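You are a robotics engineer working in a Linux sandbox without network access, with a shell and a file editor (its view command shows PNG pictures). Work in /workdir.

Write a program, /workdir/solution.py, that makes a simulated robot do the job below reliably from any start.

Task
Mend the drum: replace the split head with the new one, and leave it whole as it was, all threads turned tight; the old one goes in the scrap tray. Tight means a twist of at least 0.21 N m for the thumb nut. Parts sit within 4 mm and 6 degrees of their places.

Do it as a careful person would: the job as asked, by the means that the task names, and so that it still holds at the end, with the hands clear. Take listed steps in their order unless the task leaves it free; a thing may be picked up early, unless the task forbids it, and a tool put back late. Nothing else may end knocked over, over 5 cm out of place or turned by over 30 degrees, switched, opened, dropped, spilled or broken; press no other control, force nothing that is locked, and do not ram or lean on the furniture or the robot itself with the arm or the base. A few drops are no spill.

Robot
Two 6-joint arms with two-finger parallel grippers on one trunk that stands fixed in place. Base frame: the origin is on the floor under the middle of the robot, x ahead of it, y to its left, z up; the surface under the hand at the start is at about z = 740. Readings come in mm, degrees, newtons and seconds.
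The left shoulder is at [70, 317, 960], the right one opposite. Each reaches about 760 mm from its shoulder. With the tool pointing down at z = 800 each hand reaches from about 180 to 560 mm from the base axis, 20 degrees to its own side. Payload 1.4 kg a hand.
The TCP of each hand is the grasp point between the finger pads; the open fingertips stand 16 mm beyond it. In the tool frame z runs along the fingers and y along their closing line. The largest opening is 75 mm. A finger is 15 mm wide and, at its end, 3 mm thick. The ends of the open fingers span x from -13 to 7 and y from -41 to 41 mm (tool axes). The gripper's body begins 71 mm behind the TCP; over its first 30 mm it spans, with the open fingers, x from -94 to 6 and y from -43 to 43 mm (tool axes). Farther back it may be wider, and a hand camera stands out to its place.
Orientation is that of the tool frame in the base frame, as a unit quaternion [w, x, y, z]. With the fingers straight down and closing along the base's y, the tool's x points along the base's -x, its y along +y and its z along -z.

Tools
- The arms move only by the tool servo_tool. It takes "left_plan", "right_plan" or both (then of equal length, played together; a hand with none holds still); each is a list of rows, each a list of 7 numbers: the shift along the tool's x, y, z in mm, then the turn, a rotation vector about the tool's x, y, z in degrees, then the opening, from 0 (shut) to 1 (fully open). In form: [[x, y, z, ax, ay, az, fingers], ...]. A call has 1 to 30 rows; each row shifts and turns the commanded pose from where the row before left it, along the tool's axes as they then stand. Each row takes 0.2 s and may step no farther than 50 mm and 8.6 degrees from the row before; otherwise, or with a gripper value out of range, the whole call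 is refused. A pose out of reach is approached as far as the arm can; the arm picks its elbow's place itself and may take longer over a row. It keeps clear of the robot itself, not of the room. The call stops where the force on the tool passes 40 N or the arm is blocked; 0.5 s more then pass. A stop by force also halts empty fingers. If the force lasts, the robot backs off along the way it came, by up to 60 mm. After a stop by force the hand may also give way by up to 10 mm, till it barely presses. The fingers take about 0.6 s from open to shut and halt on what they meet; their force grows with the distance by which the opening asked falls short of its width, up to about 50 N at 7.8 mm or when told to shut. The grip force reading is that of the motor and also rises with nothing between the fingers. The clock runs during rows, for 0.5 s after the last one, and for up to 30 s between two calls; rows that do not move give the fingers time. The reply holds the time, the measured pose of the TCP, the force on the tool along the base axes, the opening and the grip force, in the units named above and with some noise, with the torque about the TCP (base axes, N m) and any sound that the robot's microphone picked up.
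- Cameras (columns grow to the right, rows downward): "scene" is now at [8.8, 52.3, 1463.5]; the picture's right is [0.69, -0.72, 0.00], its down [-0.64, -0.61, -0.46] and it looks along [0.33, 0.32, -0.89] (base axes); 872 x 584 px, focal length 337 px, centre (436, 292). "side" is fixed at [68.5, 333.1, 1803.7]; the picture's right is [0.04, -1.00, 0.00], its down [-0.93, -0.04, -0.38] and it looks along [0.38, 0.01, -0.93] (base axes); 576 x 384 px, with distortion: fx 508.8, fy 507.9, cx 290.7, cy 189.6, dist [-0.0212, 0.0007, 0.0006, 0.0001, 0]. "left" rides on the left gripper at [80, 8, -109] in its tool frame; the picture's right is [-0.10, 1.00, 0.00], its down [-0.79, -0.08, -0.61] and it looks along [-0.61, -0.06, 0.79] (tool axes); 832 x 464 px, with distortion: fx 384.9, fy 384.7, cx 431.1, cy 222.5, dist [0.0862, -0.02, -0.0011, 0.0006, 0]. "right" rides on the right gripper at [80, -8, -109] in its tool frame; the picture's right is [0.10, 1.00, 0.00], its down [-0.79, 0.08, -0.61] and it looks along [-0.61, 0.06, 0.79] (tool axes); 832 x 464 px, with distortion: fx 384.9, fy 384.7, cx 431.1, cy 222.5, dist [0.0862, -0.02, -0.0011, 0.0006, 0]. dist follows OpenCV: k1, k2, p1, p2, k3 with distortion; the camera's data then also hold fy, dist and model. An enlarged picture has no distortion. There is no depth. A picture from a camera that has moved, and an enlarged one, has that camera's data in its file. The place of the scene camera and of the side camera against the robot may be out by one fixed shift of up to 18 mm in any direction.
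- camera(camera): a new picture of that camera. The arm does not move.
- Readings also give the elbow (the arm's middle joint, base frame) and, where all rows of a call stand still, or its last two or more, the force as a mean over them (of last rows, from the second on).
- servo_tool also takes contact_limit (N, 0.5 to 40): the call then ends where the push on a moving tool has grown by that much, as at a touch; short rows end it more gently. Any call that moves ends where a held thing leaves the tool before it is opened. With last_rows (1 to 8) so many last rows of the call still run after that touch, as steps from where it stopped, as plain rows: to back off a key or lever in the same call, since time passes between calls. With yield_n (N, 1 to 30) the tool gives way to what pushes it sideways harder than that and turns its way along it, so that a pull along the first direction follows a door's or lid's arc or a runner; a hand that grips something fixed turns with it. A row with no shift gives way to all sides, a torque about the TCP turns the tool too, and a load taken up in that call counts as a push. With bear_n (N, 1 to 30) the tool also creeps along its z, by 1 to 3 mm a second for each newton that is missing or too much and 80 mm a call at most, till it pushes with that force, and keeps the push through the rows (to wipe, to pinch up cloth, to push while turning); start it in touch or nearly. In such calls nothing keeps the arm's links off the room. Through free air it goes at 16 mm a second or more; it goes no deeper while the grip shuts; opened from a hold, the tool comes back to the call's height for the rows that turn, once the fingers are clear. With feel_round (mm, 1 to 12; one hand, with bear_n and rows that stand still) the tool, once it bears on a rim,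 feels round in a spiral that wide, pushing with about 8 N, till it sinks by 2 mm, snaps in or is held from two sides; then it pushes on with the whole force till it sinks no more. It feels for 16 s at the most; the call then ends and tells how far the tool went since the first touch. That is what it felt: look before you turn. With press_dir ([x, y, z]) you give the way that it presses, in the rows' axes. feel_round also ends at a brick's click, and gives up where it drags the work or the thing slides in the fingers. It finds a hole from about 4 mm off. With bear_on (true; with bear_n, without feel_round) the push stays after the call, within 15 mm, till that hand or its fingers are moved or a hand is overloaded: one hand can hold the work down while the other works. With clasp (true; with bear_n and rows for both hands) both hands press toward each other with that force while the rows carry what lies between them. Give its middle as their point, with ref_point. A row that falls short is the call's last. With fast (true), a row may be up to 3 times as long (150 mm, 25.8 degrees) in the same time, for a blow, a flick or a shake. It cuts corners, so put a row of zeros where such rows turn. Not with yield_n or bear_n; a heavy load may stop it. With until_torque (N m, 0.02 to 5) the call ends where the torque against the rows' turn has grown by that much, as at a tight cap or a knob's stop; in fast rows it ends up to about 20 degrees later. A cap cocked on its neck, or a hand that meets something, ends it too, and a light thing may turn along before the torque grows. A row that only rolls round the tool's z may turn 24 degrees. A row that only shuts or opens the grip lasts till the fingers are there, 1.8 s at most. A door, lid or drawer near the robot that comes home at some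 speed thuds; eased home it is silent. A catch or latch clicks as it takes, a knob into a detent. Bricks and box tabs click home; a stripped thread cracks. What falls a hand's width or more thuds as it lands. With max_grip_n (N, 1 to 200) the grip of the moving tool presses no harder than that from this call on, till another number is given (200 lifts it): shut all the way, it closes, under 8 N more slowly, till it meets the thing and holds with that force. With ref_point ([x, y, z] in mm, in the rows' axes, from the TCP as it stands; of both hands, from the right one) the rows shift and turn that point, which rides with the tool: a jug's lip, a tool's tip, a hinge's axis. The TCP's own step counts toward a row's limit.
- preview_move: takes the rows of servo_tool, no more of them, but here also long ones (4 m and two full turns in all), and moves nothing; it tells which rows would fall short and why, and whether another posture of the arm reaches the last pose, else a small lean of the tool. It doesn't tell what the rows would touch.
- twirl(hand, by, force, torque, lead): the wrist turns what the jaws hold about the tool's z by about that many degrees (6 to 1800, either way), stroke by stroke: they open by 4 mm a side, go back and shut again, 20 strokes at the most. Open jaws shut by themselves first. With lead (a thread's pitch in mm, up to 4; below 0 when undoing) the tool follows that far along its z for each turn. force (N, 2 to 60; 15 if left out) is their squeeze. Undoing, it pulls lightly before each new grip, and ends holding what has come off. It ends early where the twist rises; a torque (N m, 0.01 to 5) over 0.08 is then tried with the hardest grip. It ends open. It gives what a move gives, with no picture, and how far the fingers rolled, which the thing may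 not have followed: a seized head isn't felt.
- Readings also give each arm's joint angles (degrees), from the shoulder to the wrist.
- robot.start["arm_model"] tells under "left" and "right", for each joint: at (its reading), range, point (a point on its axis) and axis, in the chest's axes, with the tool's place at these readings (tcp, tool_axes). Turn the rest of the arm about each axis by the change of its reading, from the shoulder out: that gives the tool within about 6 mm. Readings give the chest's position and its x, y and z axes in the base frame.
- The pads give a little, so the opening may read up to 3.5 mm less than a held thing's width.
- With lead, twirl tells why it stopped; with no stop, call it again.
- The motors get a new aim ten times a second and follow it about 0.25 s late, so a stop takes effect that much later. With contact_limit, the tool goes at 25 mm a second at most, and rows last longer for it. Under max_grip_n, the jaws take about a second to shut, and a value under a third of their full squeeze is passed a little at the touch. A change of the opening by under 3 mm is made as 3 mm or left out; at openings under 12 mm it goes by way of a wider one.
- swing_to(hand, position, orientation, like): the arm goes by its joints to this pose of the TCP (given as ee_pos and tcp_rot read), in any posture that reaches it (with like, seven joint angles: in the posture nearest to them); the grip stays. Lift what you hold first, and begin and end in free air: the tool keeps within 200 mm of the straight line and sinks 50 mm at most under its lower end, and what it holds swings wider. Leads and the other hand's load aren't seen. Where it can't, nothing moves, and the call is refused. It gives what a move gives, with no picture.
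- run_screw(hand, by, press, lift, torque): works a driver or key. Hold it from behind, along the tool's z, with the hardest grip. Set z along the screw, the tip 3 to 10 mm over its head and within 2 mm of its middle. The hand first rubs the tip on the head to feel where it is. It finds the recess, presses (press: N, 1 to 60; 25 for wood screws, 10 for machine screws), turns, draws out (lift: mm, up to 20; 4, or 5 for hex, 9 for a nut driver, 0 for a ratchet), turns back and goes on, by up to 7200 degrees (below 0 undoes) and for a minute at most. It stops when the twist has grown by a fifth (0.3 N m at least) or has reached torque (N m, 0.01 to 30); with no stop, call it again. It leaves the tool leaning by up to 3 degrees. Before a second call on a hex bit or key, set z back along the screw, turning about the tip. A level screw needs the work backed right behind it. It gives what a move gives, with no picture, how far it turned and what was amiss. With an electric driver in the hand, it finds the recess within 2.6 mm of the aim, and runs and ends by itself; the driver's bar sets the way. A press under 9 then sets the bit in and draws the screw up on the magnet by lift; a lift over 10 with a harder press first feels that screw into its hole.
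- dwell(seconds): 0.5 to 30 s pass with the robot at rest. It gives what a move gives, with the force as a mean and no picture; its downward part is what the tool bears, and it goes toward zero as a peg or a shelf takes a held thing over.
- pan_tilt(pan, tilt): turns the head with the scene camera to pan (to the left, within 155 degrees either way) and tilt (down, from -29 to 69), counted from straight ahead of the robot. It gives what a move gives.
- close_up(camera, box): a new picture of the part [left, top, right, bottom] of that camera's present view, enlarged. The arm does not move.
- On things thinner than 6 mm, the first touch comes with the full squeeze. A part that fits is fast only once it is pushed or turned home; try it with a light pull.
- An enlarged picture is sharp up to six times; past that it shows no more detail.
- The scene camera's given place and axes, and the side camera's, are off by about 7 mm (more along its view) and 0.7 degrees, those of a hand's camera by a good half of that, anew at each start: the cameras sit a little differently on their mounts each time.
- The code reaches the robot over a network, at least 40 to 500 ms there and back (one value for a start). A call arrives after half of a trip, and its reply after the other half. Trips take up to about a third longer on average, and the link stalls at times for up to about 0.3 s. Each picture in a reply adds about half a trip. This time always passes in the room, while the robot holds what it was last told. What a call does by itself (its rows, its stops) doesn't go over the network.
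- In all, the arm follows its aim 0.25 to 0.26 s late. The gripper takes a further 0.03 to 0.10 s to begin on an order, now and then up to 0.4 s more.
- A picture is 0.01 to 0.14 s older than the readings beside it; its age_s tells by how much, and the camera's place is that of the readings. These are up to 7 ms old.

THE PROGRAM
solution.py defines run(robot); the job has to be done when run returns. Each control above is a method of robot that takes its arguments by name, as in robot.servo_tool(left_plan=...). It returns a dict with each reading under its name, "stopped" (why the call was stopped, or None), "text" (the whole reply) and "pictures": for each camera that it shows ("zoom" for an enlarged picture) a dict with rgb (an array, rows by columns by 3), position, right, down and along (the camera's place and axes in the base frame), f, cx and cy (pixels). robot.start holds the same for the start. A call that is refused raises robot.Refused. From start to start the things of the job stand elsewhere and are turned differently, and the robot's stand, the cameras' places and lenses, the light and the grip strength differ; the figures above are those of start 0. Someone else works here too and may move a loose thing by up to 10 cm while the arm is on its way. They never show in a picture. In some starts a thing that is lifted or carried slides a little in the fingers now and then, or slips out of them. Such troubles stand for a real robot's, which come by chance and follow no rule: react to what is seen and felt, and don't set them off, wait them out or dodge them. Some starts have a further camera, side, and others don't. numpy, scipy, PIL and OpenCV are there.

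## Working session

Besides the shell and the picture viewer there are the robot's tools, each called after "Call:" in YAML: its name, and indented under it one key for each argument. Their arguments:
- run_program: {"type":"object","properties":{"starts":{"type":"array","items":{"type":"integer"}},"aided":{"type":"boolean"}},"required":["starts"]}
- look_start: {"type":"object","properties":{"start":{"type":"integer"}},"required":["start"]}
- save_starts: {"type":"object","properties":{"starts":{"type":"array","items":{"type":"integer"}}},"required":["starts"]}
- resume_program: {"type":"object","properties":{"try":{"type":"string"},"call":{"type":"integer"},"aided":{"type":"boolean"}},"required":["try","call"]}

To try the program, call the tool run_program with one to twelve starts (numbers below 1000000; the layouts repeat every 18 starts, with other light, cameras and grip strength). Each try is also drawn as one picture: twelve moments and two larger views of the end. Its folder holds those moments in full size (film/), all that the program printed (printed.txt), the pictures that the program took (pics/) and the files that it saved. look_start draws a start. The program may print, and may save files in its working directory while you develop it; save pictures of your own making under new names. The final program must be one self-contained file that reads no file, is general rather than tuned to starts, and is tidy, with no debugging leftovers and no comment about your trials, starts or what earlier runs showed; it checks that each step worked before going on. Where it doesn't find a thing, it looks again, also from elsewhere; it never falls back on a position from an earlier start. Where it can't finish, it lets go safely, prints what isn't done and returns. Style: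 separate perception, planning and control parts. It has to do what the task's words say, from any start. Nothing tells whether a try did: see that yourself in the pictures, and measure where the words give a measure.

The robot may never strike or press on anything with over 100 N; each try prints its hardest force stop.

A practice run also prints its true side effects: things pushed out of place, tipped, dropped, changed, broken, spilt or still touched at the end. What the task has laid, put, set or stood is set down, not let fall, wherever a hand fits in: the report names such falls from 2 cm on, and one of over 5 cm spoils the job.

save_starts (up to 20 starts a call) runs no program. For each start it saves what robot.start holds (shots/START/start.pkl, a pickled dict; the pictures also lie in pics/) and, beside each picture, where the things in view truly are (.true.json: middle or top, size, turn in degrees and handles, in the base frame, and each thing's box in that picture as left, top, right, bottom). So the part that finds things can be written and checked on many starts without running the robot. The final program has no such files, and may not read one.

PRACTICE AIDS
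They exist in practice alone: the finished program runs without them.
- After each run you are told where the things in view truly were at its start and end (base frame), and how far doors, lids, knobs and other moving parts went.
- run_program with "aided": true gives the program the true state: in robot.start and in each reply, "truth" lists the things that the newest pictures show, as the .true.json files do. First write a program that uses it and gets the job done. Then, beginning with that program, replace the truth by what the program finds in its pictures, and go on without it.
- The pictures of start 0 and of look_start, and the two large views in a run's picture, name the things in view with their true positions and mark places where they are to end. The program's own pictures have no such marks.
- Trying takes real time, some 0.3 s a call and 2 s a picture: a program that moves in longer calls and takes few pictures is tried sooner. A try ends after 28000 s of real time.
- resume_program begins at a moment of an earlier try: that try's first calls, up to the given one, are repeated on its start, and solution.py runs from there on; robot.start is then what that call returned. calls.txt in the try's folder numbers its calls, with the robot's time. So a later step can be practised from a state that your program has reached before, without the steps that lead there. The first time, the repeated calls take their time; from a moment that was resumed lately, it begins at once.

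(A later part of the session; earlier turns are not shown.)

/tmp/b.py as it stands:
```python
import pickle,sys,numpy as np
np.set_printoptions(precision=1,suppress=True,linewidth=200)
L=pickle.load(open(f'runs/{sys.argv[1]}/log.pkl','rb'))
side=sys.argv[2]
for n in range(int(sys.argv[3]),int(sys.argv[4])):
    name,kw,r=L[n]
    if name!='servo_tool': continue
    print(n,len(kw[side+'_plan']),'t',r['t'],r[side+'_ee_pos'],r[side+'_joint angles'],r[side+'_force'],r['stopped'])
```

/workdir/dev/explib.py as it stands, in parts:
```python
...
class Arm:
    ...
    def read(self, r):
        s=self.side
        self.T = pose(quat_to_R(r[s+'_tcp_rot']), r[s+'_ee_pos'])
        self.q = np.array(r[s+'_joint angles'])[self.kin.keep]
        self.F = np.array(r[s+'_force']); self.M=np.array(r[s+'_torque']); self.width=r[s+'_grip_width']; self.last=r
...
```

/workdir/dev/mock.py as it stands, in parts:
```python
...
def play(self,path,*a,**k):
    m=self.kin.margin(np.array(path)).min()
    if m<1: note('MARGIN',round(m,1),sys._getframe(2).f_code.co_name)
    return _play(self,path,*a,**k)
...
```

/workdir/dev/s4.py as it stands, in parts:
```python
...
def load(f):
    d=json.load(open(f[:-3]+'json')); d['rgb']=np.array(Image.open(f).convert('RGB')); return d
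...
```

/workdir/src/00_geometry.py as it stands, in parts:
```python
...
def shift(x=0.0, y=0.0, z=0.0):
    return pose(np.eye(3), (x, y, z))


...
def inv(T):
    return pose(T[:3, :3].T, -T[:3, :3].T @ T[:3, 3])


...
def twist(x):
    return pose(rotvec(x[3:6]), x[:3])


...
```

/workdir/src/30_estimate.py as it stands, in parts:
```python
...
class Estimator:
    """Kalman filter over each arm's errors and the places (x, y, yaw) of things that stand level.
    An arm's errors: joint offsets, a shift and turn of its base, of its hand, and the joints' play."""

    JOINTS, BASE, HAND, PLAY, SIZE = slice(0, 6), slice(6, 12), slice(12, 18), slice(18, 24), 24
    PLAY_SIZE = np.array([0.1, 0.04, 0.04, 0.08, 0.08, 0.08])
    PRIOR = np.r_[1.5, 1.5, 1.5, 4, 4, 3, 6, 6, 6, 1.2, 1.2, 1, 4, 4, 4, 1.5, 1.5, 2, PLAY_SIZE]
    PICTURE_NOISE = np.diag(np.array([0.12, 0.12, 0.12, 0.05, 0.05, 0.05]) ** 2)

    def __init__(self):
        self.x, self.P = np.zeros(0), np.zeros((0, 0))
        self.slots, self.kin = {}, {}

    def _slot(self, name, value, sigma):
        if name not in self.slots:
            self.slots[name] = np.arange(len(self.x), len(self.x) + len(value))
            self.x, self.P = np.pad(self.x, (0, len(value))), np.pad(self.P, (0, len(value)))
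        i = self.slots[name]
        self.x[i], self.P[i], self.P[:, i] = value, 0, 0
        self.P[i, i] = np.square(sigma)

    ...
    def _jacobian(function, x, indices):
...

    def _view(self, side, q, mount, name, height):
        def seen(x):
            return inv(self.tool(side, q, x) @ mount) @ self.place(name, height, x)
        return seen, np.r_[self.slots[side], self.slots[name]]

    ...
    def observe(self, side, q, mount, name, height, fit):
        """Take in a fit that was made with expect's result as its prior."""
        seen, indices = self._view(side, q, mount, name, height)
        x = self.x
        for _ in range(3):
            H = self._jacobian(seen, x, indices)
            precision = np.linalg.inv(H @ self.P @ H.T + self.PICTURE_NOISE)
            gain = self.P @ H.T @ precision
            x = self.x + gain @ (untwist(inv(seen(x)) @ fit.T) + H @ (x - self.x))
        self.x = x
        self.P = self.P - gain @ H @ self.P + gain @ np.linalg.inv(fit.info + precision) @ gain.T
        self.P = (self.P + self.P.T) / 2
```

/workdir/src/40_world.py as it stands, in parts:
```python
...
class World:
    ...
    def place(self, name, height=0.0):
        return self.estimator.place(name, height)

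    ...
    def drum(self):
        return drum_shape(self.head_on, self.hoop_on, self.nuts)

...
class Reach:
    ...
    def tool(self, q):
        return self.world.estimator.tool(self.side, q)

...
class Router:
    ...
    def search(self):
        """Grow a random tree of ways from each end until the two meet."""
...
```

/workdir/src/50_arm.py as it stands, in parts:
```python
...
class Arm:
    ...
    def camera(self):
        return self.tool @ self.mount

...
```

```bash
cd /workdir && sed -n 232,275p runs/018_start2/notes.txt | cut -c1-190; python3 /tmp/b.py 018_start2 right 338 360
```

```text
 look drum 0 # 338 sup 0.43 n 798 sur 4.6 d [ 1.  -3.6 -3.1 -0.9 -0.3  0.2] est [483.4  70.2] 90.2 true ([484.0, 64.0, 783.0], -44.0, 0)
   route 0 0.0
 look drum 0 # 340 sup 0.44 n 753 sur 7.1 d [ 1.9  1.7 -1.1 -0.1  0.1  0.2] est [483.1  70.2] 90.1 true ([484.0, 64.0, 783.0], -44.0, 0)
   route 0 0.0
 look drum 0 # 342 sup 0.38 n 710 sur 5.7 d [-1.  -1.3  1.5 -0.3 -0.3 -0.2] est [483.8  69.6] 90.5 true ([484.0, 64.0, 783.0], -44.0, 0)
   route 0 0.0
 look drum 0 # 344 sup 0.46 n 783 sur 10.6 d [ 0.2 -3.6 -1.  -0.5 -0.1 -0.1] est [483.7  69.5] 90.5 true ([484.0, 64.0, 783.0], -44.0, 0)
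   route 0 0.0
 look drum 0 # 346 sup 0.43 n 808 sur 5.9 d [-2.4 -1.8  0.3 -0.1  0.1 -0.3] est [483.9  69.4] 90.6 true ([484.0, 64.0, 783.0], -44.0, 0)
errors [ 0.33 -1.46  0.1   0.72 -2.19 -0.37  2.63  9.17 -3.67 -1.37 -0.18  0.1  -0.03  1.3   1.24  0.02 -0.61  0.41] drum [483.94  69.36]
NUT 2 {'side': 'right', 'lean': 16, 'lo': np.float64(-57.52232100431849), 'hi': np.float64(112.47767899568152), 'middle': np.float64(27.47767899568151), 'span': np.float64(170.0)}
   route 0 0.0
 look drum 2 # 348 sup 0.49 n 298 sur 6.6 d [-2.5 -5.8  0.5 -0.1  0.  -0.6] est [483.9  69.4] 90.6 true ([484.0, 64.0, 783.0], -44.0, 0)
   stroke 39.8 astray [-4.57 -1.42] end miss [-1.18 -0.27  2.65] w 27.7 M [-0.36  0.21 -0.06] F [ 6.   4.7 -0.4]
 look drum 2 # 352 sup 0.37 n 386 sur 1.4 d [ 0.8 -1.4  0.5 -0.1 -0.1  0.6] est [487.7  67.5] 90.3 true ([485.0, 63.0, 783.0], -43.0, 0)
   stroke 129.9 astray [-6.54 -1.99] end miss [0.85 3.31 0.3 ] w 27.7 M [ 0.02 -0.06 -0.06] F [-7.7 -4.5  0.3]
 look drum 2 # 355 sup 0.42 n 585 sur 6.3 d [-0.1  4.7  0.1 -0.2 -0.1  1.1] est [488.7  68.1] 90.8 true ([485.0, 63.0, 783.0], -43.0, 0)
   back miss [23.35 -4.94 -3.76] bias [0. 0. 0.]
   stroke 165.1 astray [-4.27 -1.12] end miss [6.92 5.77 3.23] w 27.9 M [-0.15 -0.08 -0.03] F [-8.6 -3.2 -1.3]
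 look drum 2 # 360 sup 0.17 n 586 sur 7.7 d [-2.6  4.5 -0.7  0.1  0.1 -1.2] est [484.4  67.1] 92.0 true ([536.0, 44.0, 783.0], -79.0, 0)
 look drum 6 # 360 sup 0.17 n 572 sur 3.9 d [-2.5 10.  -0.6  0.1  0.   2. ] est [484.4  67.1] 92.0 true ([536.0, 44.0, 783.0], -79.0, 0)
 look drum 40 # 360 sup 0.31 n 672 sur 6.3 d [-20.7 -52.7  -0.2   0.2   0.2  11.4] est [484.4  67.1] 92.0 true ([536.0, 44.0, 783.0], -79.0, 0)
Traceback (most recent call last):
  File "solution.py", line 2065, in run
    try: main(robot)
         ~~~~^^^^^^^
  File "solution.py", line 2084, in main
    side,grip,spot=phase_nuts_off(crew); checkpoint('nuts',crew,side,grip,spot)
                   ~~~~~~~~~~~~~~^^^^^^
  File "solution.py", line 2078, in phase_nuts_off
    n=NutWork(crew,i); nut=n.take_off(); n.stand(nut,f'nut {i}',keep); note('STOOD',i,n.arm.reply['t'])
                           ~~~~~~~~~~^^
  File "solution.py", line 1697, in take_off
    self.spin(360 * (self.THREAD + 0.3))
    ~~~~~~~~~^^^^^^^^^^^^^^^^^^^^^^^^^^^
  File "solution.py", line 1675, in spin
    self.swing_back(ends[0])
    ~~~~~~~~~~~~~~~^^^^^^^^^
  File "solution.py", line 1644, in swing_back
    self.arm.play(path + path[-1:], [NUT_CLEAR] * (len(path) + 1), fast=True)
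    ~~~~~~~~~~~~~^^^^^^^^^^^^^^^^^^^^^^^^^^^^^^^^^^^^^^^^^^^^^^^^^^^^^^^^^^^^
  File "solution.py", line 1405, in play
    stopped = self._send(commands, [self.opening] * len(path) if openings is None else openings, **options)
  File "solution.py", line 1379, in _send
339 5 t 520.6 [476.1, -17.1, 922.3] [31.7, 53.6, 0.0, 39.1, 75.7, 70.5, -52.7] [-6.6, -5.1, -2.4] None
341 11 t 524.0 [397.8, -2.6, 881.8] [39.9, 19.8, 0.0, 110.2, 11.7, 85.9, -0.4] [4.4, 2.4, 0.1] None
343 11 t 527.4 [381.5, 81.7, 907.4] [53.1, 45.3, 0.0, 58.0, 62.3, 112.1, 59.3] [-3.8, -6.2, -0.7] None
345 5 t 529.6 [400.0, 70.9, 923.1] [47.6, 52.9, 0.0, 40.0, 74.7, 102.0, 50.4] [-6.1, -6.4, -2.4] None
347 11 t 532.8 [477.9, -35.1, 869.9] [31.4, 58.6, 0.0, 41.1, 80.8, 101.9, 89.3] [2.4, 2.3, 1.2] None
349 4 t 534.7 [482.9, -34.3, 853.6] [31.3, 59.1, 0.0, 43.9, 76.7, 102.5, 89.3] [3.7, 2.7, 2.3] None
350 1 t 535.6 [483.2, -34.9, 850.3] [31.2, 59.1, 0.0, 44.5, 76.1, 102.4, 89.2] [-6.1, -2.6, 0.6] None
351 13 t 538.8 [483.9, -36.5, 851.6] [30.9, 53.6, 0.0, 54.7, 61.3, 98.3, 48.4] [6.0, 4.7, -0.4] None
353 8 t 541.5 [486.1, -40.1, 851.0] [30.1, 58.3, 0.0, 45.9, 73.8, 71.5, -81.2] [-7.7, -4.5, 0.3] None
354 1 t 542.5 [486.0, -39.5, 849.2] [30.1, 58.7, 0.0, 45.6, 73.8, 71.3, -81.5] [0.4, 1.2, 0.7] None
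356 10 t 545.6 [465.8, -15.7, 850.9] [33.1, 59.4, 0.0, 43.9, 77.0, 99.3, 86.6] [-8.0, -1.0, -0.6] None
357 1 t 546.6 [468.9, -13.4, 850.4] [33.1, 59.7, 0.0, 43.4, 76.7, 99.3, 87.7] [-7.0, -2.2, 0.0] None
358 10 t 549.2 [482.9, -49.6, 850.2] [29.7, 56.9, 0.0, 48.8, 73.2, 72.9, -81.5] [-8.6, -3.2, -1.3] None
359 1 t 550.2 [483.1, -46.7, 851.4] [29.7, 57.0, 0.0, 48.2, 73.4, 71.8, -81.9] [-5.9, -2.5, -1.5] None
```

```bash
cd /workdir && ls runs | tr '\n' ' '; cat dev/e11.py; grep -h "^   #" runs/01[0-7]*/notes.txt | sed 's/[0-9]\+/N/g' | cut -c1-170 | sort | uniq -c | sort -rn | head -12
```

```text
002_start0 003_start0 004_start0 005_start0 006_start0 007_start1 008_start1 009_start1 010_start1 011_start1 012_start1 012_start3 012_start5 012_start7 013_start18 013_start19 013_start20 013_start21 013_start22 013_start23 013_start24 013_start25 013_start30 013_start35 014_start26 014_start27 014_start28 014_start29 014_start31 014_start32 014_start33 014_start34 016_start1 016_start2 016_start29 017_start1 017_start114 017_start29 018_start0 018_start1 018_start12 018_start14 018_start17 018_start2 018_start29 018_start5 def main(robot):
    crew=Crew(robot); W=crew.world
    crew.survey()
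    far=W.place('new head')[0,3]<665
    i=(max if far else min)(range(4),key=lambda i:W.rod(i)[0])
    n=NutWork(crew,i); s=n.strokes; arm=n.arm
    def tr(tag):
        robot.camera(camera=arm.side); note(tag,'Mz',arm.torque[2],'lead',(arm.command-arm.q).round(2),truth_of(robot,'thumb nut',arm.tool[:3,3]),truth_of(robot,'drum hoop'))
    nut=n.take_off(); tr('OFF'); checkpoint('off',crew,n,nut)
    n.stand(nut,'nut 0',[]); tr('STOOD'); checkpoint('stood',crew,n)
    nut=n.pick('nut 0'); checkpoint('picked',crew,n,nut)
    n.put_on(nut); tr('ON'); checkpoint('on',crew,n)
    while W.nuts[i]-NUT_SEAT>1.3:
        n.swing_back(s.hi); n.stroke(s.lo,press=1); n.look(); tr('run %.2f'%(W.nuts[i]-NUT_SEAT))
    checkpoint('down',crew,n)
    for k in range(14):
        if n.azimuth-s.lo<30 or arm.opening>30: arm.grip(NUT_CLEAR); n.look(); n.swing_back(s.hi)
        n.stroke(s.lo,6,release=False,until_torque=0.25); tr('until %.2f'%(W.nuts[i]-NUT_SEAT))
        if arm.reply['stopped']:
            for m in range(6):
                n.stroke(n.azimuth-7,4,release=False); tr('step')
                if arm.torque[2]<0.15 and m>0 or arm.torque[2]>0.42: break
            if arm.torque[2]>0.25: break
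    arm.grip(NUT_CLEAR); n.look(); tr('open')
      6    # N servo_tool stopped in row N (left hand): the torque grew by the amount asked; the commanded pose is now the measured one ['stopped in row N (left hand): the torque
      1    # N servo_tool None ['heard: thud']
```

```bash
cd /workdir && for r in 017_start1 017_start114; do echo == $r; sed -n '/CHECKPOINT down/,$p' runs/$r/notes.txt | grep -v "^   #\|back miss" | sed 's/lead \[[^]]*\]//; s/sup.*est/est/' | cut -c1-150 | head -44; done; grep -h "INSERT" runs/017_start*/notes.txt | cut -c1-120 | head -20
```

```text
== 017_start1
CHECKPOINT down 255
 look drum 1.5 # 257 est [420.9  28.1] 102.9 true ([419.0, 25.0, 783.0], -122.0, 0)
   stroke -120.1 end miss [-1.31 -0.43  1.54] w 27.5 M [0.08 0.05 0.07] F [-6.6  0.5 -2.2]
until 0.70 Mz 0.07  ([515.0, 47.0, 831.0], -48.0, 0) ([421.0, 23.0, 821.0], -122.0, 0)
 look drum 1.5 # 263 est [420.9  28.2] 102.9 true ([419.0, 25.0, 783.0], -122.0, 0)
   stroke -51.4 end miss [-1.7   0.17  0.9 ] w 28.0 M [ 0.02  0.06 -0.18] F [0.  0.1 0.5]
until 0.56 Mz -0.18  ([515.0, 47.0, 831.0], -100.0, 0) ([421.0, 23.0, 821.0], -122.0, 0)
   stroke -5.1 end miss [0.02 0.47 0.14] w 28.0 M [ 0.03 -0.26  0.32] F [-5.5  1.1 -1.4]
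step Mz 0.32  ([515.0, 47.0, 831.0], -105.0, 0) ([421.0, 23.0, 821.0], -122.0, 0)
   stroke -5.1 end miss [ 0.08  0.52 -0.03] w 28.0 M [ 0.27 -0.02  0.3 ] F [-3.4 -0.2  0.2]
step Mz 0.3  ([515.0, 47.0, 831.0], -110.0, 0) ([421.0, 23.0, 821.0], -122.0, 0)
   stroke -6.1 end miss [ 0.03 -5.47 -0.32] w 28.0 M [ 0.49 -0.41  0.36] F [-5.7 -1.1  0.5]
step Mz 0.36  ([511.0, 42.0, 831.0], -116.0, 0) ([415.0, 28.0, 821.0], -128.0, 0)
   stroke -6.4 end miss [-0.56 -9.86  0.77] w 28.0 M [ 0.42 -0.52  0.35] F [-7.4 -0.5 -0.6]
step Mz 0.35  ([507.0, 39.0, 831.0], -122.0, 0) ([410.0, 34.0, 821.0], -134.0, 0)
   stroke -7.0 end miss [ -0.68 -14.8    0.6 ] w 28.0 M [ 0.37 -0.45  0.38] F [-8.1 -1.5  0.7]
step Mz 0.38  ([502.0, 35.0, 831.0], -129.0, 2) ([405.0, 43.0, 823.0], -140.0, 2)
   stroke -6.4 end miss [ -1.58 -19.5    0.72] w 28.0 M [ 0.42 -0.37  0.45] F [-10.1  -1.6   0.8]
step Mz 0.45  ([497.0, 33.0, 831.0], -135.0, 3) ([401.0, 51.0, 825.0], -147.0, 3)
 look drum 1.5 # 281 est [420.5  28.3] 103.0 true ([397.0, 52.0, 783.0], -146.0, 0)
 look drum 6 # 281 est [420.5  28.3] 103.0 true ([397.0, 52.0, 783.0], -146.0, 0)
 look drum 40 # 281 est [420.5  28.3] 103.0 true ([397.0, 52.0, 783.0], -146.0, 0)
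open Mz 0.08  ([494.0, 33.0, 831.0], -134.0, 0) ([395.0, 51.0, 821.0], -146.0, 0)
real 800.305046081543
== 017_start114
CHECKPOINT down 214
 look drum 1.5 # 216 est [407.6 -70.5] -0.5 true ([411.0, -68.0, 783.0], -135.0, 0)
   stroke -209.0 end miss [ 1.51  0.65 -0.01] w 28.1 M [-0.01  0.06  0.03] F [ 3.6 -7.3  1.1]
until 0.40 Mz 0.03  ([312.0, -69.0, 831.0], 155.0, 0) ([409.0, -69.0, 821.0], -135.0, 0)
 look drum 1.5 # 223 est [407.5 -70.5] -0.5 true ([411.0, -69.0, 783.0], -135.0, 0)
   stroke -44.6 end miss [ 1.87 -0.32  0.09] w 28.1 M [-0.3 -0.1 -0.2] F [ 2.2 -3.6  1.9]
until 0.27 Mz -0.2  ([312.0, -69.0, 831.0], 111.0, 0) ([409.0, -69.0, 821.0], -135.0, 0)
   stroke -4.0 end miss [0.36 0.07 0.17] w 28.1 M [-0.11  0.02  0.3 ] F [0.3 0.  1.3]
step Mz 0.3  ([312.0, -69.0, 831.0], 107.0, 0) ([409.0, -69.0, 821.0], -135.0, 0)
   stroke -3.7 end miss [-0.1   0.12  0.15] w 28.1 M [-0.05  0.02  0.31] F [-4.4  4.7  0.7]
step Mz 0.31  ([312.0, -69.0, 831.0], 104.0, 0) ([409.0, -69.0, 821.0], -135.0, 0)
   stroke -3.9 end miss [-0.12 -0.04  0.02] w 28.1 M [-0.34 -0.08  0.3 ] F [-4.9  6.5 -0.5]
step Mz 0.3  ([312.0, -69.0, 831.0], 100.0, 0) ([409.0, -69.0, 821.0], -135.0, 0)
   stroke -2.1 end miss [ 0.19 -0.14 -0.01] w 28.1 M [-0.29  0.    0.62] F [-4.3  5.2 -0.1]
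step Mz 0.62  ([312.0, -69.0, 831.0], 98.0, 0) ([409.0, -69.0, 821.0], -135.0, 0)
 look drum 1.5 # 237 est [407.3 -70.5] -0.4 true ([411.0, -69.0, 783.0], -135.0, 0)
open Mz 0.04  ([312.0, -69.0, 831.0], 98.0, 0) ([409.0, -69.0, 821.0], -135.0, 0)
real 705.0481357574463
INSERT 0 [0. 0. 0.] miss [ 1.87 -1.27 -8.07] F [ 1.6 -0.5  4. ]
INSERT 0 [0. 0. 0.] miss [ 0.51 -1.17 -0.44] F [-0.8  1.9  4.9]
INSERT 1 [-0.31  0.7   0.  ] miss [ 1.15 -1.2  -0.44] F [ 3.7 -4.4  8.5]
INSERT 2 [0.75 1.3  0.  ] miss [-0.26 -0.03 -0.58] F [ 1.  -1.3  6.8]
INSERT 3 [0.91 1.32 0.  ] miss [-0.25  0.64 -0.54] F [ 3.  -5.5  7.8]
INSERT 4 [-1.5  0.   0. ] miss [-1.89 -3.34 -0.13] F [ 3.9 -4.7  9.5]
INSERT 5 [-0.36  2.01  0.  ] miss [-0.58 -1.99 -0.35] F [ 5.2 -6.  10.1]
INSERT 6 [ 0.75 -1.3   0.  ] miss [-1.71 -2.1  -0.14] F [ 4.3 -5.4  8.6]
INSERT 7 [ 1.77 -0.04  0.  ] miss [-0.64 -4.83  0.04] F [ 3.5 -6.8  6.3]
INSERT 8 [0.75 1.3  0.  ] miss [-2.46 -3.2   0.07] F [ 5.  -7.   5.9]
INSERT 9 [2.23 3.22 0.  ] miss [ 0.08 -0.83 -0.43] F [ 1.8 -3.9  8.3]
INSERT 10 [-1.5  0.   0. ] miss [-2.62 -1.9  -0.54] F [ 4.3 -4.5  8.2]
INSERT 11 [0.07 1.14 0.  ] miss [-2.19 -2.36 -0.49] F [ 3.6 -5.2  7.5]
```

```bash
cd /workdir && cat > /tmp/c.py <<'E'
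import re,sys,glob
for f in sorted(glob.glob('runs/018*/notes.txt')):
    L=open(f).read().split('\n'); out=[]
    for i,l in enumerate(L):
        if l.startswith('NUT'):
            lean=re.search(r"'lean': (-?\d+)",l)[1]; t=[]
            j=i+1
            while j<len(L) and not L[j].startswith(('STOOD','NUT')):
                m=re.search(r'look drum.*true \(\[(.*?), (.*?), .*?\], (.*?), ',L[j])
                if m: t.append([float(x) for x in m.groups()])
                j+=1
            d=lambda a,b:'%d,%d,%d°'%tuple(y-x for x,y in zip(a,b))
            out.append(f'{l[15]}{lean}: {d(t[0],t[1])} / {d(t[1],t[-1])}')
    print(f[9:16],' | '.join(out))
E
python3 /tmp/c.py; cat runs/018_start12/printed.txt | tail -5
```

```text
start0/ '0: 0,0,0° / -1,1,1° | '0: 0,0,0° / -1,2,1° | '0: 0,0,0° / -1,-1,-1° | '0: 0,-1,1° / -1,-4,-2°
start1/ '36: 0,0,0° / 1,11,9° | '0: 0,0,0° / 2,7,1° | '0: -1,-1,1° / -7,-3,-1° | '0: 1,0,0° / -9,3,24°
start12 '36: 0,0,0° / 2,2,2° | '0: 0,0,0° / 2,7,1° | '0: -2,-1,1° / -9,-4,-2° | '0: 0,0,0° / 4,-11,0°
start14 '36: 0,0,0° / 6,17,13° | '0: 0,1,0° / 3,7,3° | '0: -1,-2,-1° / -11,-10,-8° | '0: 2,-2,-2° / 13,-25,1°
start17 '8: 0,0,0° / 0,-1,0° | '0: 0,0,0° / 0,-3,-2° | '0: 0,0,0° / 7,8,6° | '0: 0,0,0° / -2,4,2°
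start2/ '0: 0,0,0° / 2,5,-1° | '0: 0,-1,1° / -7,-4,1° | '36: 0,0,0° / 1,0,0° | '16: 1,-1,1° / 51,-19,-36°
start29 '36: -2,2,2° / 1,4,2° | '0: 0,0,0° / 12,17,-1° | '0: -2,-2,1° / -8,-3,-2° | '0: 0,-1,0° / 9,-19,1°
start5/ '8: 0,0,0° / 1,0,0° | '0: 1,-1,1° / 0,-3,0° | '0: 0,0,0° / 1,2,0° | '0: -1,0,1° / -1,0,-1°
```

```bash
cd /workdir && mkdir -p old && cp -r src old/src18 && python3 - <<'E'
import re
p='src/30_estimate.py'; s=open(p).read()
s=s.replace('''    """Kalman filter over each arm's errors and the places (x, y, yaw) of things that stand level.
    An arm's errors: joint offsets, a shift and turn of its base, of its hand, and the joints' play."""''','''    """Kalman filter over the errors of the arms and of the scene camera, and the places (x, y, yaw) of things that
    stand level. An arm's errors: joint offsets, a shift and turn of its base, of its hand, and the joints' play."""''')
s=s.replace('''        self.slots, self.kin = {}, {}
''','''        self.slots, self.kin = {}, {}
        self._slot("scene", np.zeros(9), (10, 10, 10, 5, 5, 7, 0.7, 0.7, 0.7))
''')
a=s.index('    def _view(self'); b=s.index('        x = self.x\n        for _ in range(3):')
s=s[:a]+'''    def camera(self, viewer, x=None):
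        """True pose of a hand's camera or of the scene camera."""
        if viewer.name in self.kin:
            return self.tool(viewer.name, viewer.q, x) @ viewer.mount
        e = (self.x if x is None else x)[self.slots[viewer.name]]
        return shift(*e[:3]) @ viewer.given @ twist(e[3:])

    def _view(self, viewer, name, height):
        def seen(x):
            return inv(self.camera(viewer, x)) @ self.place(name, height, x)
        return seen, np.r_[self.slots[viewer.name], self.slots[name]]

    def expect(self, viewer, name, height=0.0):
        """Pose and covariance of a thing in the frame of a camera."""
        seen, indices = self._view(viewer, name, height)
        H = self._jacobian(seen, self.x, indices)
        return seen(self.x), H @ self.P @ H.T + self.PICTURE_NOISE

    def observe(self, viewer, name, height, fit):
        """Take in a fit that was made with expect's result as its prior."""
        seen, indices = self._view(viewer, name, height)
'''+s[b:]
open(p,'w').write(s)
E
grep -n "\.side" src/40_world.py src/45_plans.py | wc -l; cat dev/mock.py; python3 - <<'E'
import pickle
L=pickle.load(open('/workdir/runs/018_start12/log.pkl','rb'))
for n,(name,kw,r) in enumerate(L):
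    if name in('pan_tilt','close_up') and n<60 or name=='close_up' and n<120: print(n,name,kw,{c:{k:(v if k in('f','cx','cy','position','age_s') else '') for k,v in p.items()} for c,p in r['pictures'].items()})
E
```

```text
11
# offline dry run: perfect arm, no pictures
import sys
exec(open('/workdir/dev/off.py').read())
N=[]; OUT=[]
def note(*a): N.append(' '.join(str(x) for x in a))
def truth_of(*a): return None
def checkpoint(*a): note('CK',a[0])
class Logged: count=0
class Mock:
    def __init__(s): s.start=START; s.r=dict(START); s.r['stopped']=None; s.r['text']=''; s.t=0
    def servo_tool(s,left_plan=None,right_plan=None,**kw):
        side,rows=('left',left_plan) if left_plan else ('right',right_plan)
        T=pose(Rotation.from_quat(s.r[side+'_tcp_rot'],scalar_first=True).as_matrix(),s.r[side+'_ee_pos'])
        for r in rows: T=T@twist(np.array(r[:6]))
        s.t+=0.2*len(rows)+0.9
        s.r=dict(s.r); s.r[side+'_ee_pos']=T[:3,3]; s.r[side+'_tcp_rot']=Rotation.from_matrix(T[:3,:3]).as_quat(scalar_first=True); s.r[side+'_grip_width']=rows[-1][6]*75; s.r['t']=round(s.t)
        return s.r
def survey(self):
    W0,_=make(LAYOUT); W=self.world
    for a in self.arms.values(): self.park(a)
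    W.table,W.leaflet,W.map_shift,W.standing=W0.table,W0.leaflet,W0.map_shift,W0.standing; W.surveyed=W0.place('drum')[:3,3]-W0.map_shift
    for n in ('drum','new head','tray'): W.estimator.put(n,W0.place(n))
    W.home=W.place('drum')
Crew.survey=survey
Crew.calibrate=lambda self,arm: self.calibrated.add(arm.side)
def _fit(T): f=Fit(T); f.support=0.6; return f
Crew.look=lambda self,*a,**k: _fit(np.eye(4))
Crew.held=lambda self,arm,shape,guess,*a,**k: _fit(guess)
Arm.picture=lambda *a,**k: None
Arm.FRICTION=Arm.FRICTION*1e-3
Arm.lower=lambda self,T,*a,**k: (self.glide(T),0.0)[1]
_play=Arm.play
def play(self,path,*a,**k):
    m=self.kin.margin(np.array(path)).min()
    if m<1: note('MARGIN',round(m,1),sys._getframe(2).f_code.co_name)
    return _play(self,path,*a,**k)
Arm.play=play
exec(open(sys.argv[1]).read())
for LAYOUT in [int(a) for a in sys.argv[2:]] or sorted(maps()):
    N.clear(); t=time.time(); robot=Mock()
    try: main(robot)
    except Exception as e:
        import traceback; N.append('ERROR '+traceback.format_exc()[-500:])
    keep=[]; 
    for i,l in enumerate(N):
        if l.startswith(('MARGIN','ERROR','HEAD','HOOP','  spot')) or l.startswith('   route') and (float(l.split()[-1])>0 or 'None' in l): keep.append(l.strip()+(' @%d'%i if 'route' in l else ''))
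    print(LAYOUT,'t',robot.t.__round__(),'cpu %.0f'%(time.time()-t),' | '.join(keep))
    open(f'/tmp/mock{LAYOUT}.txt','w').write('\n'.join(N))
5 pan_tilt {'pan': -32.1, 'tilt': 60} {}
7 pan_tilt {'pan': 2.8999999999999986, 'tilt': 58} {}
9 pan_tilt {'pan': -67.1, 'tilt': 58} {}
```

```bash
cd /workdir && ls runs/018_start29/pics | grep zoom | head -5; python3 - <<'E'
import pickle,glob,cv2
L=pickle.load(open('/workdir/runs/018_start29/log.pkl','rb'))
k=0
for n,(name,kw,r) in enumerate(L):
    if name=='close_up' and k<4: k+=1; print(n,kw,{a:b for a,b in r['pictures']['zoom'].items() if a in('f','cx','cy','position','along','width','height')})
for f in sorted(glob.glob('/workdir/runs/018_start29/pics/*zoom*.*g'))[:4]: print(f,cv2.imread(f).shape)
print(L[5][2].keys()); print(L[5][2]['text'][:900])
E
```

```text
008_zoom.json
008_zoom.png
011_zoom.json
011_zoom.png
149_zoom.json
7 {'camera': 'scene', 'box': [122, 127, 661, 410]} {'position': array([  28.8,  -27.8, 1466.9]), 'along': array([ 0.4689, -0.1744, -0.8659]), 'f': 567.4, 'cx': 508.0, 'cy': 330.0}
10 {'camera': 'scene', 'box': [328, 130, 872, 553]} {'position': array([  34.1,   21. , 1469.7]), 'along': array([ 0.5125,  0.1343, -0.8481]), 'f': 484.2, 'cx': 270.1, 'cy': 223.7}
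126 {'camera': 'left', 'box': [330, 90, 530, 290]} {'position': array([381.3,  59. , 921.4]), 'along': array([ 0.8977, -0.3684, -0.2417]), 'f': 893.6, 'cx': 418.5, 'cy': 304.3}
128 {'camera': 'left', 'box': [330, 90, 530, 290]} {'position': array([530.8, 104.8, 834.4]), 'along': array([ 0.5276, -0.8166, -0.2341]), 'f': 893.6, 'cx': 418.5, 'cy': 304.3}
/workdir/runs/018_start29/pics/008_zoom.png (584, 872, 3)
/workdir/runs/018_start29/pics/011_zoom.png (584, 872, 3)
/workdir/runs/018_start29/pics/149_zoom.png (461, 832, 3)
/workdir/runs/018_start29/pics/151_zoom.png (461, 832, 3)
dict_keys(['stopped', 'text', 't', 'left_ee_pos', 'left_tcp_rot', 'left_force', 'left_torque', 'left_grip_width', 'left_grip_force', 'left_joint angles', 'left_elbow', 'right_ee_pos', 'right_tcp_rot', 'right_force', 'right_torque', 'right_grip_width', 'right_grip_force', 'right_joint angles', 'right_elbow', 'chest position', 'chest axes', 'head pan, tilt', 'truth', 'pictures'])
t: 10.0
left_ee_pos: [119.8, 526.6, 1043.9]
left_tcp_rot: [0.144, -0.599, 0.78, 0.112]
left_force: [0.5, 1.0, 1.2]
left_torque: [-0.01, 0.01, -0.08]
left_grip_width: 75.0
left_grip_force: 0.1
left_joint angles: [-75.2, -16.1, 0.0, 103.6, 71.5, 90.0, -0.1]
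left_elbow: [45.8, 249.0, 1213.7]
right_ee_pos: [120.8, -519.7, 1040.8]
right_tcp_rot: [0.135, 0.597, 0.785, -0.101]
right_force: [1.2, 0.7, -1.1]
right_torque: [0.0, 0.01, -0.02]
right_grip_width: 75.0
right_grip_force: 0.1
right_joint angles: [-74.6, -16.1, 0.0, 104.2, 72.5, 89.9, -0.1]
right_elbow: [45.8, -249.1, 1213.8]
chest position: [-0.2, 0.0, 960.2]
chest axes: [[1.0, 0.0, 0.0], [0.0, 1.0, 0.0], [0.0, 0.0, 1.0]]
head pan, tilt: [-20.4, 60.0]
```

```bash
cd /workdir && for s in 0 12 17; do sed -n '/CHECKPOINT hoop [0-9]/,/CHECKPOINT new [0-9]/p' runs/018_start$s/notes.txt | grep -v route | sed 's/\.0\b//g; s/  */ /g' | cut -c1-165; done | head -100
```

```text
CHECKPOINT hoop 353
fingers 0.6593124136818685 [-1.21 2.69 0.47 0.42 -0.05 -0.06]
 look drum 0 # 358 sup 0.47 n 466 sur 1.4 d [-11.1 11. -9.5 -1.4 0.6 4. ] est [401.7 341.8] 42.6 true ([387, 347, 783], -92, 0)
 look drum 0 # 360 sup 0.42 n 406 sur 2.1 d [ 2.4 0. 2.5 -0. 0. -0.1] est [401.7 341.8] 42.7 true ([387, 347, 783], -92, 0)
 look drum 0 # 362 sup 0.39 n 430 sur 5.7 d [ 0.5 2.1 -1.5 -0.2 0.2 0.3] est [401.7 341.9] 42.7 true ([387, 347, 783], -92, 0)
 look drum 0 # 364 sup 0.39 n 408 sur 5.1 d [-1. 0.1 1.7 0. 0. 0. ] est [402.1 341.9] 42.9 true ([387, 347, 783], -92, 0)
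 look drum 0 # 366 sup 0.41 n 424 sur 0.3 d [-0. -0.5 -0.1 -0. 0. -0.1] est [402.1 341.9] 42.9 true ([387, 347, 783], -92, 0)
errors [-0.86 0.52 -0.49 -1.04 -1.04 1.75 -5.54 -0.2 5.02 -0.18 0.48 -0.29 -3.35 0.25 -1.82 -0.09 -0.41 0.68] drum [402.14 341.86]
HEAD drum right -90 72 10 54 32
 look drum 2 # 368 sup 0.35 n 212 sur 3.5 d [-1.3 -0.2 -2.7 0.1 -0.2 -1.1] est [402.1 341.9] 42.9 true ([387, 347, 783], -92, 0)
 look drum 2 # 370 sup 0.39 n 255 sur 5.3 d [-1.7 3.4 -0.1 -0.1 -0.1 -1.2] est [402.3 340.9] 42 true ([387, 347, 783], -92, 0)
 enter miss [-0.52 0.35 -1.19] [-1.2 -3.2 2.7]
 closed 16.4 ([387, 347, 812], -92, 2)
 held # 376 sup 0.72 n 114 moved [-1.05 -8.46 1.59 4.71 -0. -1.71] origin [ -0.91 -14.77 1.99] tilt 6.2
 true ([386, 343, 848], -92, 10) est [400.63 341.92 863.99] guess [400.5 337.72 849.76] w 15.6
CHECKPOINT old held 376
 held # 378 sup 0.56 n 83 moved [ 1.2 0.75 3.92 -3.31 0. 0.55] origin [1.1 5.15 3.33] tilt 36.6
 true ([465, 63, 821], -107, 33) est [475. 53.88 815.02] guess [473.89 54.28 821.43] w 15.2
 look tray 0 # 379 sup 0.54 n 86 sur 2.6 d [-6.9 7.7 -1.8 0.1 0.1 -0.2] est [468.3 45.3] 88.1 true ([451, 56, 755], -92, 0)
 touching ([465, 61, 794], -108, 31)
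 low 19 ([471, 67, 761], -111, 6)
 left ([470, 69, 752], -112, 0)
 look drum 2 # 390 sup 0.53 n 141 sur 3.1 d [ 2.9 -4.1 -0.7 -0. 0.1 -0.1] est [398.8 342.5] 41 true ([386, 344, 783], -92, 0)
CHECKPOINT old 390
HEAD rest left 90 3 10 60 14
 look new head 0 # 394 sup 0.35 n 293 sur 2.4 d [ 2.5 6.8 0.5 0.2 0.1 -0.1] est [560.2 651. ] -0 true ([545, 660, 779], -63, 0)
 look new head 0 # 396 sup 0.28 n 149 sur 0.6 d [-0. -1. 0.3 0. -0. -0. ] est [562.9 657. ] 0 true ([545, 660, 779], -63, 0)
 look new head 8 # 396 sup 0.31 n 150 sur 4.7 d [-4.4 -0.4 2.6 -0.1 -0.1 -0. ] est [562.9 657. ] 0 true ([545, 660, 779], -63, 0)
 look new head 0 # 398 sup 0.26 n 190 sur 1.6 d [ 0.8 0.1 0.1 0.1 -0. -0. ] est [557.4 657.8] -0 true ([545, 660, 779], -63, 0)
 look new head 8 # 398 sup 0.40 n 198 sur 8.9 d [ 9.8 -6. -2.6 -0.3 0.1 0. ] est [557.4 657.8] -0 true ([545, 660, 779], -63, 0)
 enter miss [1.34 1.12 1.87] [-2.1 -2.3 2.9]
 raised ([545, 660, 782], -63, 5)
 held # 404 sup 0.62 n 73 moved [ 2.68 -0.99 0. 1.07 0. -0.57] origin [ 2.6 -2.23 -0.16] tilt 12.2
 true ([546, 662, 822], -62, 11) est [568.99 654.04 820.09] guess [569.58 651.43 822.33] w 15.2
CHECKPOINT new held 404
 held # 406 sup 0.59 n 72 moved [ 2.41 -0.94 0.15 1.16 0. -0.69] origin [ 2.31 -2.29 -0.03] tilt 15.9
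 true ([382, 353, 873], -5, 14) est [406.22 348.22 869.57] guess [408.49 347.43 871.85] w 15.2
 look drum 2 # 407 sup 0.76 n 125 sur 7.8 d [-4.4 -4.9 -0.3 -0.1 0. 0.8] est [402.7 342.1] 41 true ([386, 344, 783], -92, 0)
 held # 409 sup 0.60 n 71 moved [ 2.41 -0.98 -0.19 1.27 0. -0.72] origin [ 2.3 -2.45 -0.39] tilt 15.6
 true ([380, 348, 847], -5, 14) est [404.25 343.47 843.37] guess [406.72 342.99 845.73] w 15.2
 look drum 2 # 410 sup 0.79 n 73 sur 0.1 d [-0.3 -0.5 0. -0. -0. 0.1] est [402.5 336.7] 41.8 true ([386, 344, 783], -92, 0)
 beyond ([382, 348, 835], -5, 13) ([386, 344, 783], -92, 0)
 hooked ([382, 346, 837], -5, 12) ([386, 344, 783], -92, 0)
 step 24.35459412079402 18 ([385, 349, 819], -6, 8) ([386, 344, 783], -92, 0)
 step 20 4 ([385, 347, 818], -6, 7) ([386, 344, 783], -92, 0)
 step -3 4 ([387, 345, 809], -5, 0) ([386, 344, 783], -92, 0)
 step -3 -20 ([387, 345, 809], -5, 0) ([386, 344, 783], -92, 0)
 step 30 -25 ([387, 345, 809], -5, 0) ([386, 344, 783], -92, 0)
 look drum 2 # 428 sup 0.47 n 387 sur 3.5 d [ 1.7 3.6 -0. 0. 0. 0.9] est [402.5 336.3] 42 true ([386, 344, 783], -92, 0)
CHECKPOINT new 428
CHECKPOINT hoop 414
HEAD drum left -90 -66 14 -105 38
 look drum 2 # 417 sup 0.36 n 237 sur 6.9 d [ 4.1 -1.5 -3. 0.1 0. -0.2] est [415.6 5.2] 1.8 true ([414, 0, 783], -133, 0)
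 look drum 2 # 419 sup 0.38 n 283 sur 1.4 d [ 1.4 -0.8 -0.4 0.1 0. 0.6] est [418.4 2.6] 1.6 true ([414, 0, 783], -133, 0)
 enter miss [-0.48 -0.36 0.08] [-1.5 1.9 3. ]
 closed 17.5 ([412, -1, 810], -132, 1)
 held # 425 sup 0.43 n 115 moved [-2.25 0.31 1.36 -1.84 -0. 0.08] origin [-2.27 2.76 1.06] tilt 16.3
 true ([410, 1, 858], -132, 14) est [421.24 5.39 855.86] guess [418.95 5.01 858.88] w 15.3
CHECKPOINT old held 425
 held # 427 sup 0.43 n 112 moved [ 0.76 0.4 -0.46 -0.6 0. 0.05] origin [ 0.75 1.21 -0.54] tilt 39.1
 true ([243, -260, 831], -175, 40) est [ 249.92 -261.09 834.54] guess [ 250.36 -262.36 835.2 ] w 15.3
 look tray 0 # 428 sup 0.59 n 119 sur 0.6 d [ 1.8 -5.8 0.1 -0. 0. -0.3] est [ 252.7 -252.6] 41.3 true ([247, -248, 755], -139, 0)
 touching ([247, -269, 802], -175, 38)
 low 16 ([244, -281, 758], -169, 4)
 left ([242, -282, 752], -168, 0)
 look drum 2 # 439 sup 0.72 n 140 sur 5.2 d [ 4.1 2.2 0. 0. -0. 1.4] est [419.6 1.7] 2.1 true ([413, 1, 783], -132, 0)
CHECKPOINT old 439
HEAD rest left -90 -48 10 -63 14
 look new head 0 # 441 sup 0.32 n 282 sur 1.5 d [ 5.4 4.2 0.9 0. -0.1 0. ] est [709.8 89.9] -0 true ([703, 87, 779], -151, 0)
 look new head 0 # 443 sup 0.25 n 141 sur 1.4 d [-0.8 -1.9 -0.3 0. -0. -0.1] est [714.6 93.7] 0 true ([703, 87, 779], -151, 0)
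 look new head 8 # 443 sup 0.26 n 141 sur 0.2 d [-1.4 -2.3 -0.3 0. 0. 0. ] est [714.6 93.7] 0 true ([703, 87, 779], -151, 0)
 look new head 40 # 443 sup 0.26 n 141 sur 0.1 d [-1.4 -2.3 -0.3 0. 0. 0. ] est [714.6 93.7] 0 true ([703, 87, 779], -151, 0)
 look new head 0 # 445 sup 0.27 n 196 sur 3.6 d [-0.8 -2.8 0.5 0.1 -0.1 -0.1] est [714.6 93.7] 0 true ([703, 87, 779], -151, 0)
 look new head 8 # 445 sup 0.32 n 194 sur 1 d [ 0.3 -7.2 -0.2 0.1 -0. -0. ] est [714.6 93.7] 0 true ([703, 87, 779], -151, 0)
 enter miss [ 1.54 -1.18 0.53] [-4.9 0.7 3. ]
 raised ([704, 87, 781], -152, 3)
 held # 451 sup 0.49 n 72 moved [ 0.22 -0.07 0.17 0.6 0. 0.77] origin [ 0.11 -0.76 0.25] tilt 10.3
 true ([704, 88, 818], -151, 11) est [712.19 87.51 821.25] guess [712.14 87.88 820.53] w 15.3
CHECKPOINT new held 451
 held # 453 sup 0.57 n 108 moved [-3.88 0.26 1.02 -0.8 -0.01 0.56] origin [-3.97 1.19 0.91] tilt 15.2
 true ([419, 0, 874], -166, 14) est [427.66 -3.42 872.95] guess [423.87 -4.53 874.38] w 15.3
 look drum 2 # 454 sup 0.63 n 81 sur 1.3 d [-2. -0.6 -0.1 0. 0. -0.8] est [422.6 3.3] 3.4 true ([413, 1, 783], -132, 0)
 held # 456 sup 0.53 n 107 moved [-1.76 0.36 -1.18 -0.71 -0. 0.33] origin [-1.81 1.18 -1.28] tilt 15.1
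 true ([419, 0, 847], -166, 14) est [424.33 -2.66 846.17] guess [423.41 -4.74 847.03] w 15.3
 look drum 2 # 457 sup 0.64 n 68 sur 0.2 d [-0.6 0. 0.1 -0. -0. -0.3] est [421.1 2.8] 2.7 true ([413, 1, 783], -132, 0)
 beyond ([420, -1, 833], -166, 14) ([413, 1, 783], -132, 0)
 hooked ([415, -1, 829], -167, 14) ([413, 1, 783], -132, 0)
 step 24.35459412079402 18 ([416, 0, 819], -168, 8) ([413, 1, 783], -132, 0)
 step 20 4 ([414, 2, 818], -168, 7) ([413, 1, 783], -132, 0)
 step -3 4 ([415, 0, 809], -169, 0) ([413, 1, 783], -132, 0)
 step -3 -20 ([415, 0, 809], -169, 0) ([413, 1, 783], -132, 0)
 step 30 -25 ([415, 0, 809], -169, 0) ([413, 1, 783], -132, 0)
 look drum 2 # 475 sup 0.45 n 402 sur 1.6 d [ 2.5 -1. 0.3 -0. -0. 0. ] est [420.5 2.8] 2.4 true ([413, 1, 783], -132, 0)
CHECKPOINT new 475
CHECKPOINT hoop 368
HEAD drum right 90 63 14 45 38
 look drum 2 # 370 sup 0.38 n 209 sur 3.6 d [-3.4 0.6 -1.2 -0. 0. 0.7] est [384.9 -94.7] 5.1 true ([387, -91, 783], -130, 0)
 look drum 2 # 372 sup 0.37 n 272 sur 1.7 d [-1.4 -0.5 -0.4 -0. -0. -0.2] est [381.8 -93.8] 5.7 true ([387, -91, 783], -130, 0)
 enter miss [0.75 0.98 0.31] [-1.3 -1.5 2.7]
 closed 17.6 ([387, -91, 811], -130, 1)
```

```bash
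cd /workdir && diff -r old/src18 src | head -60; cat dev/off.py | head -40; cat build.sh dev/mockall.sh
```

```text
diff -r old/src18/30_estimate.py src/30_estimate.py
8,9c8,9
<     """Kalman filter over each arm's errors and the places (x, y, yaw) of things that stand level.
<     An arm's errors: joint offsets, a shift and turn of its base, of its hand, and the joints' play."""
---
>     """Kalman filter over the errors of the arms and of the scene camera, and the places (x, y, yaw) of things that
>     stand level. An arm's errors: joint offsets, a shift and turn of its base, of its hand, and the joints' play."""
18a19
>         self._slot("scene", np.zeros(9), (10, 10, 10, 5, 5, 7, 0.7, 0.7, 0.7))
84c85,92
<     def _view(self, side, q, mount, name, height):
---
>     def camera(self, viewer, x=None):
>         """True pose of a hand's camera or of the scene camera."""
>         if viewer.name in self.kin:
>             return self.tool(viewer.name, viewer.q, x) @ viewer.mount
>         e = (self.x if x is None else x)[self.slots[viewer.name]]
>         return shift(*e[:3]) @ viewer.given @ twist(e[3:])
> 
>     def _view(self, viewer, name, height):
86,87c94,95
<             return inv(self.tool(side, q, x) @ mount) @ self.place(name, height, x)
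<         return seen, np.r_[self.slots[side], self.slots[name]]
---
>             return inv(self.camera(viewer, x)) @ self.place(name, height, x)
>         return seen, np.r_[self.slots[viewer.name], self.slots[name]]
89,91c97,99
<     def expect(self, side, q, mount, name, height=0.0):
<         """Pose and covariance of a thing in the frame of a hand's camera."""
<         seen, indices = self._view(side, q, mount, name, height)
---
>     def expect(self, viewer, name, height=0.0):
>         """Pose and covariance of a thing in the frame of a camera."""
>         seen, indices = self._view(viewer, name, height)
95c103
<     def observe(self, side, q, mount, name, height, fit):
---
>     def observe(self, viewer, name, height, fit):
97c105
<         seen, indices = self._view(side, q, mount, name, height)
---
>         seen, indices = self._view(viewer, name, height)
import pickle,sys,glob,time,os
def note(*a): pass
exec(''.join(open(f).read() for f in sorted(glob.glob('/workdir/src/*.py'))))
np.set_printoptions(precision=1, suppress=True, linewidth=220)
START=pickle.load(open('/workdir/shots/0/start.pkl','rb'))
def maps():
    if os.path.exists('/workdir/dev/maps.pkl'): return pickle.load(open('/workdir/dev/maps.pkl','rb'))
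    out={}
    for f in sorted(glob.glob('/workdir/runs/01[34]_start*/scene.pkl')):
        data,t=pickle.load(open(f,'rb'))[0]; t=t['things'] if isinstance(t,dict) else t
        pic=head_picture(data); D=find_drum(pic,pic.pose); col=Colours(pic,pic.pose,D); H=find_new_head(pic,pic.pose,col,D); Tr=find_tray(pic,pic.pose,col)
        if H is None: H=upright(686,167,771); continue
        rt=[(D,118,105),(H,100,47)]; w,l=map_table(pic,pic.pose,col,rt); b=table_outline(w)
        for d2,_ in pickle.load(open(f,'rb'))[1:]:
            p2=head_picture(d2); w|=b&map_table(p2,p2.pose,Colours(p2,p2.pose,D),rt)[0]
        c=[x for x in t if x['name']=='drum hoop'][0]['centre']
        out[int(f.split('start')[1].split('/')[0])%18]=(D,H,Tr,w,l,np.r_[np.array(c[:2])-D[:2,3],0])
    pickle.dump(out,open('/workdir/dev/maps.pkl','wb')); return out
def make(k):
    D,H,Tr,w,l,s=maps()[k]; W=World(); W.map_shift=s; W.table=distance_from(~w); W.leaflet=distance_from(l)
    R=[]
    for side in ('left','right'):
        kin=Kinematics(START,side); W.estimator.add_arm(side,kin); R.append(Reach(W,side,kin))
    for n,T in (('drum',D),('new head',H),('tray',Tr)): W.estimator.put(n,shift(*s)@T)
    W.standing['new head']=(HEAD_RADIUS,47)
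    return W,R
#!/bin/bash
# usage: build.sh [dev files...]
cd /workdir; cat src/*.py "$@" > solution.py; python3 -c "import ast;ast.parse(open('solution.py').read())"
cd /workdir; (python3 dev/mock.py $1 0 2 4 6 8 10 13 15 17 > /tmp/a.txt &  python3 dev/mock.py $1 1 3 5 7 9 12 14 16 > /tmp/b.txt; wait); cat /tmp/a.txt /tmp/b.txt | sed 's/ 740\.//g; s/| spot \[[^]]*\] //g; s/\. / /g' | cut -c1-330
```

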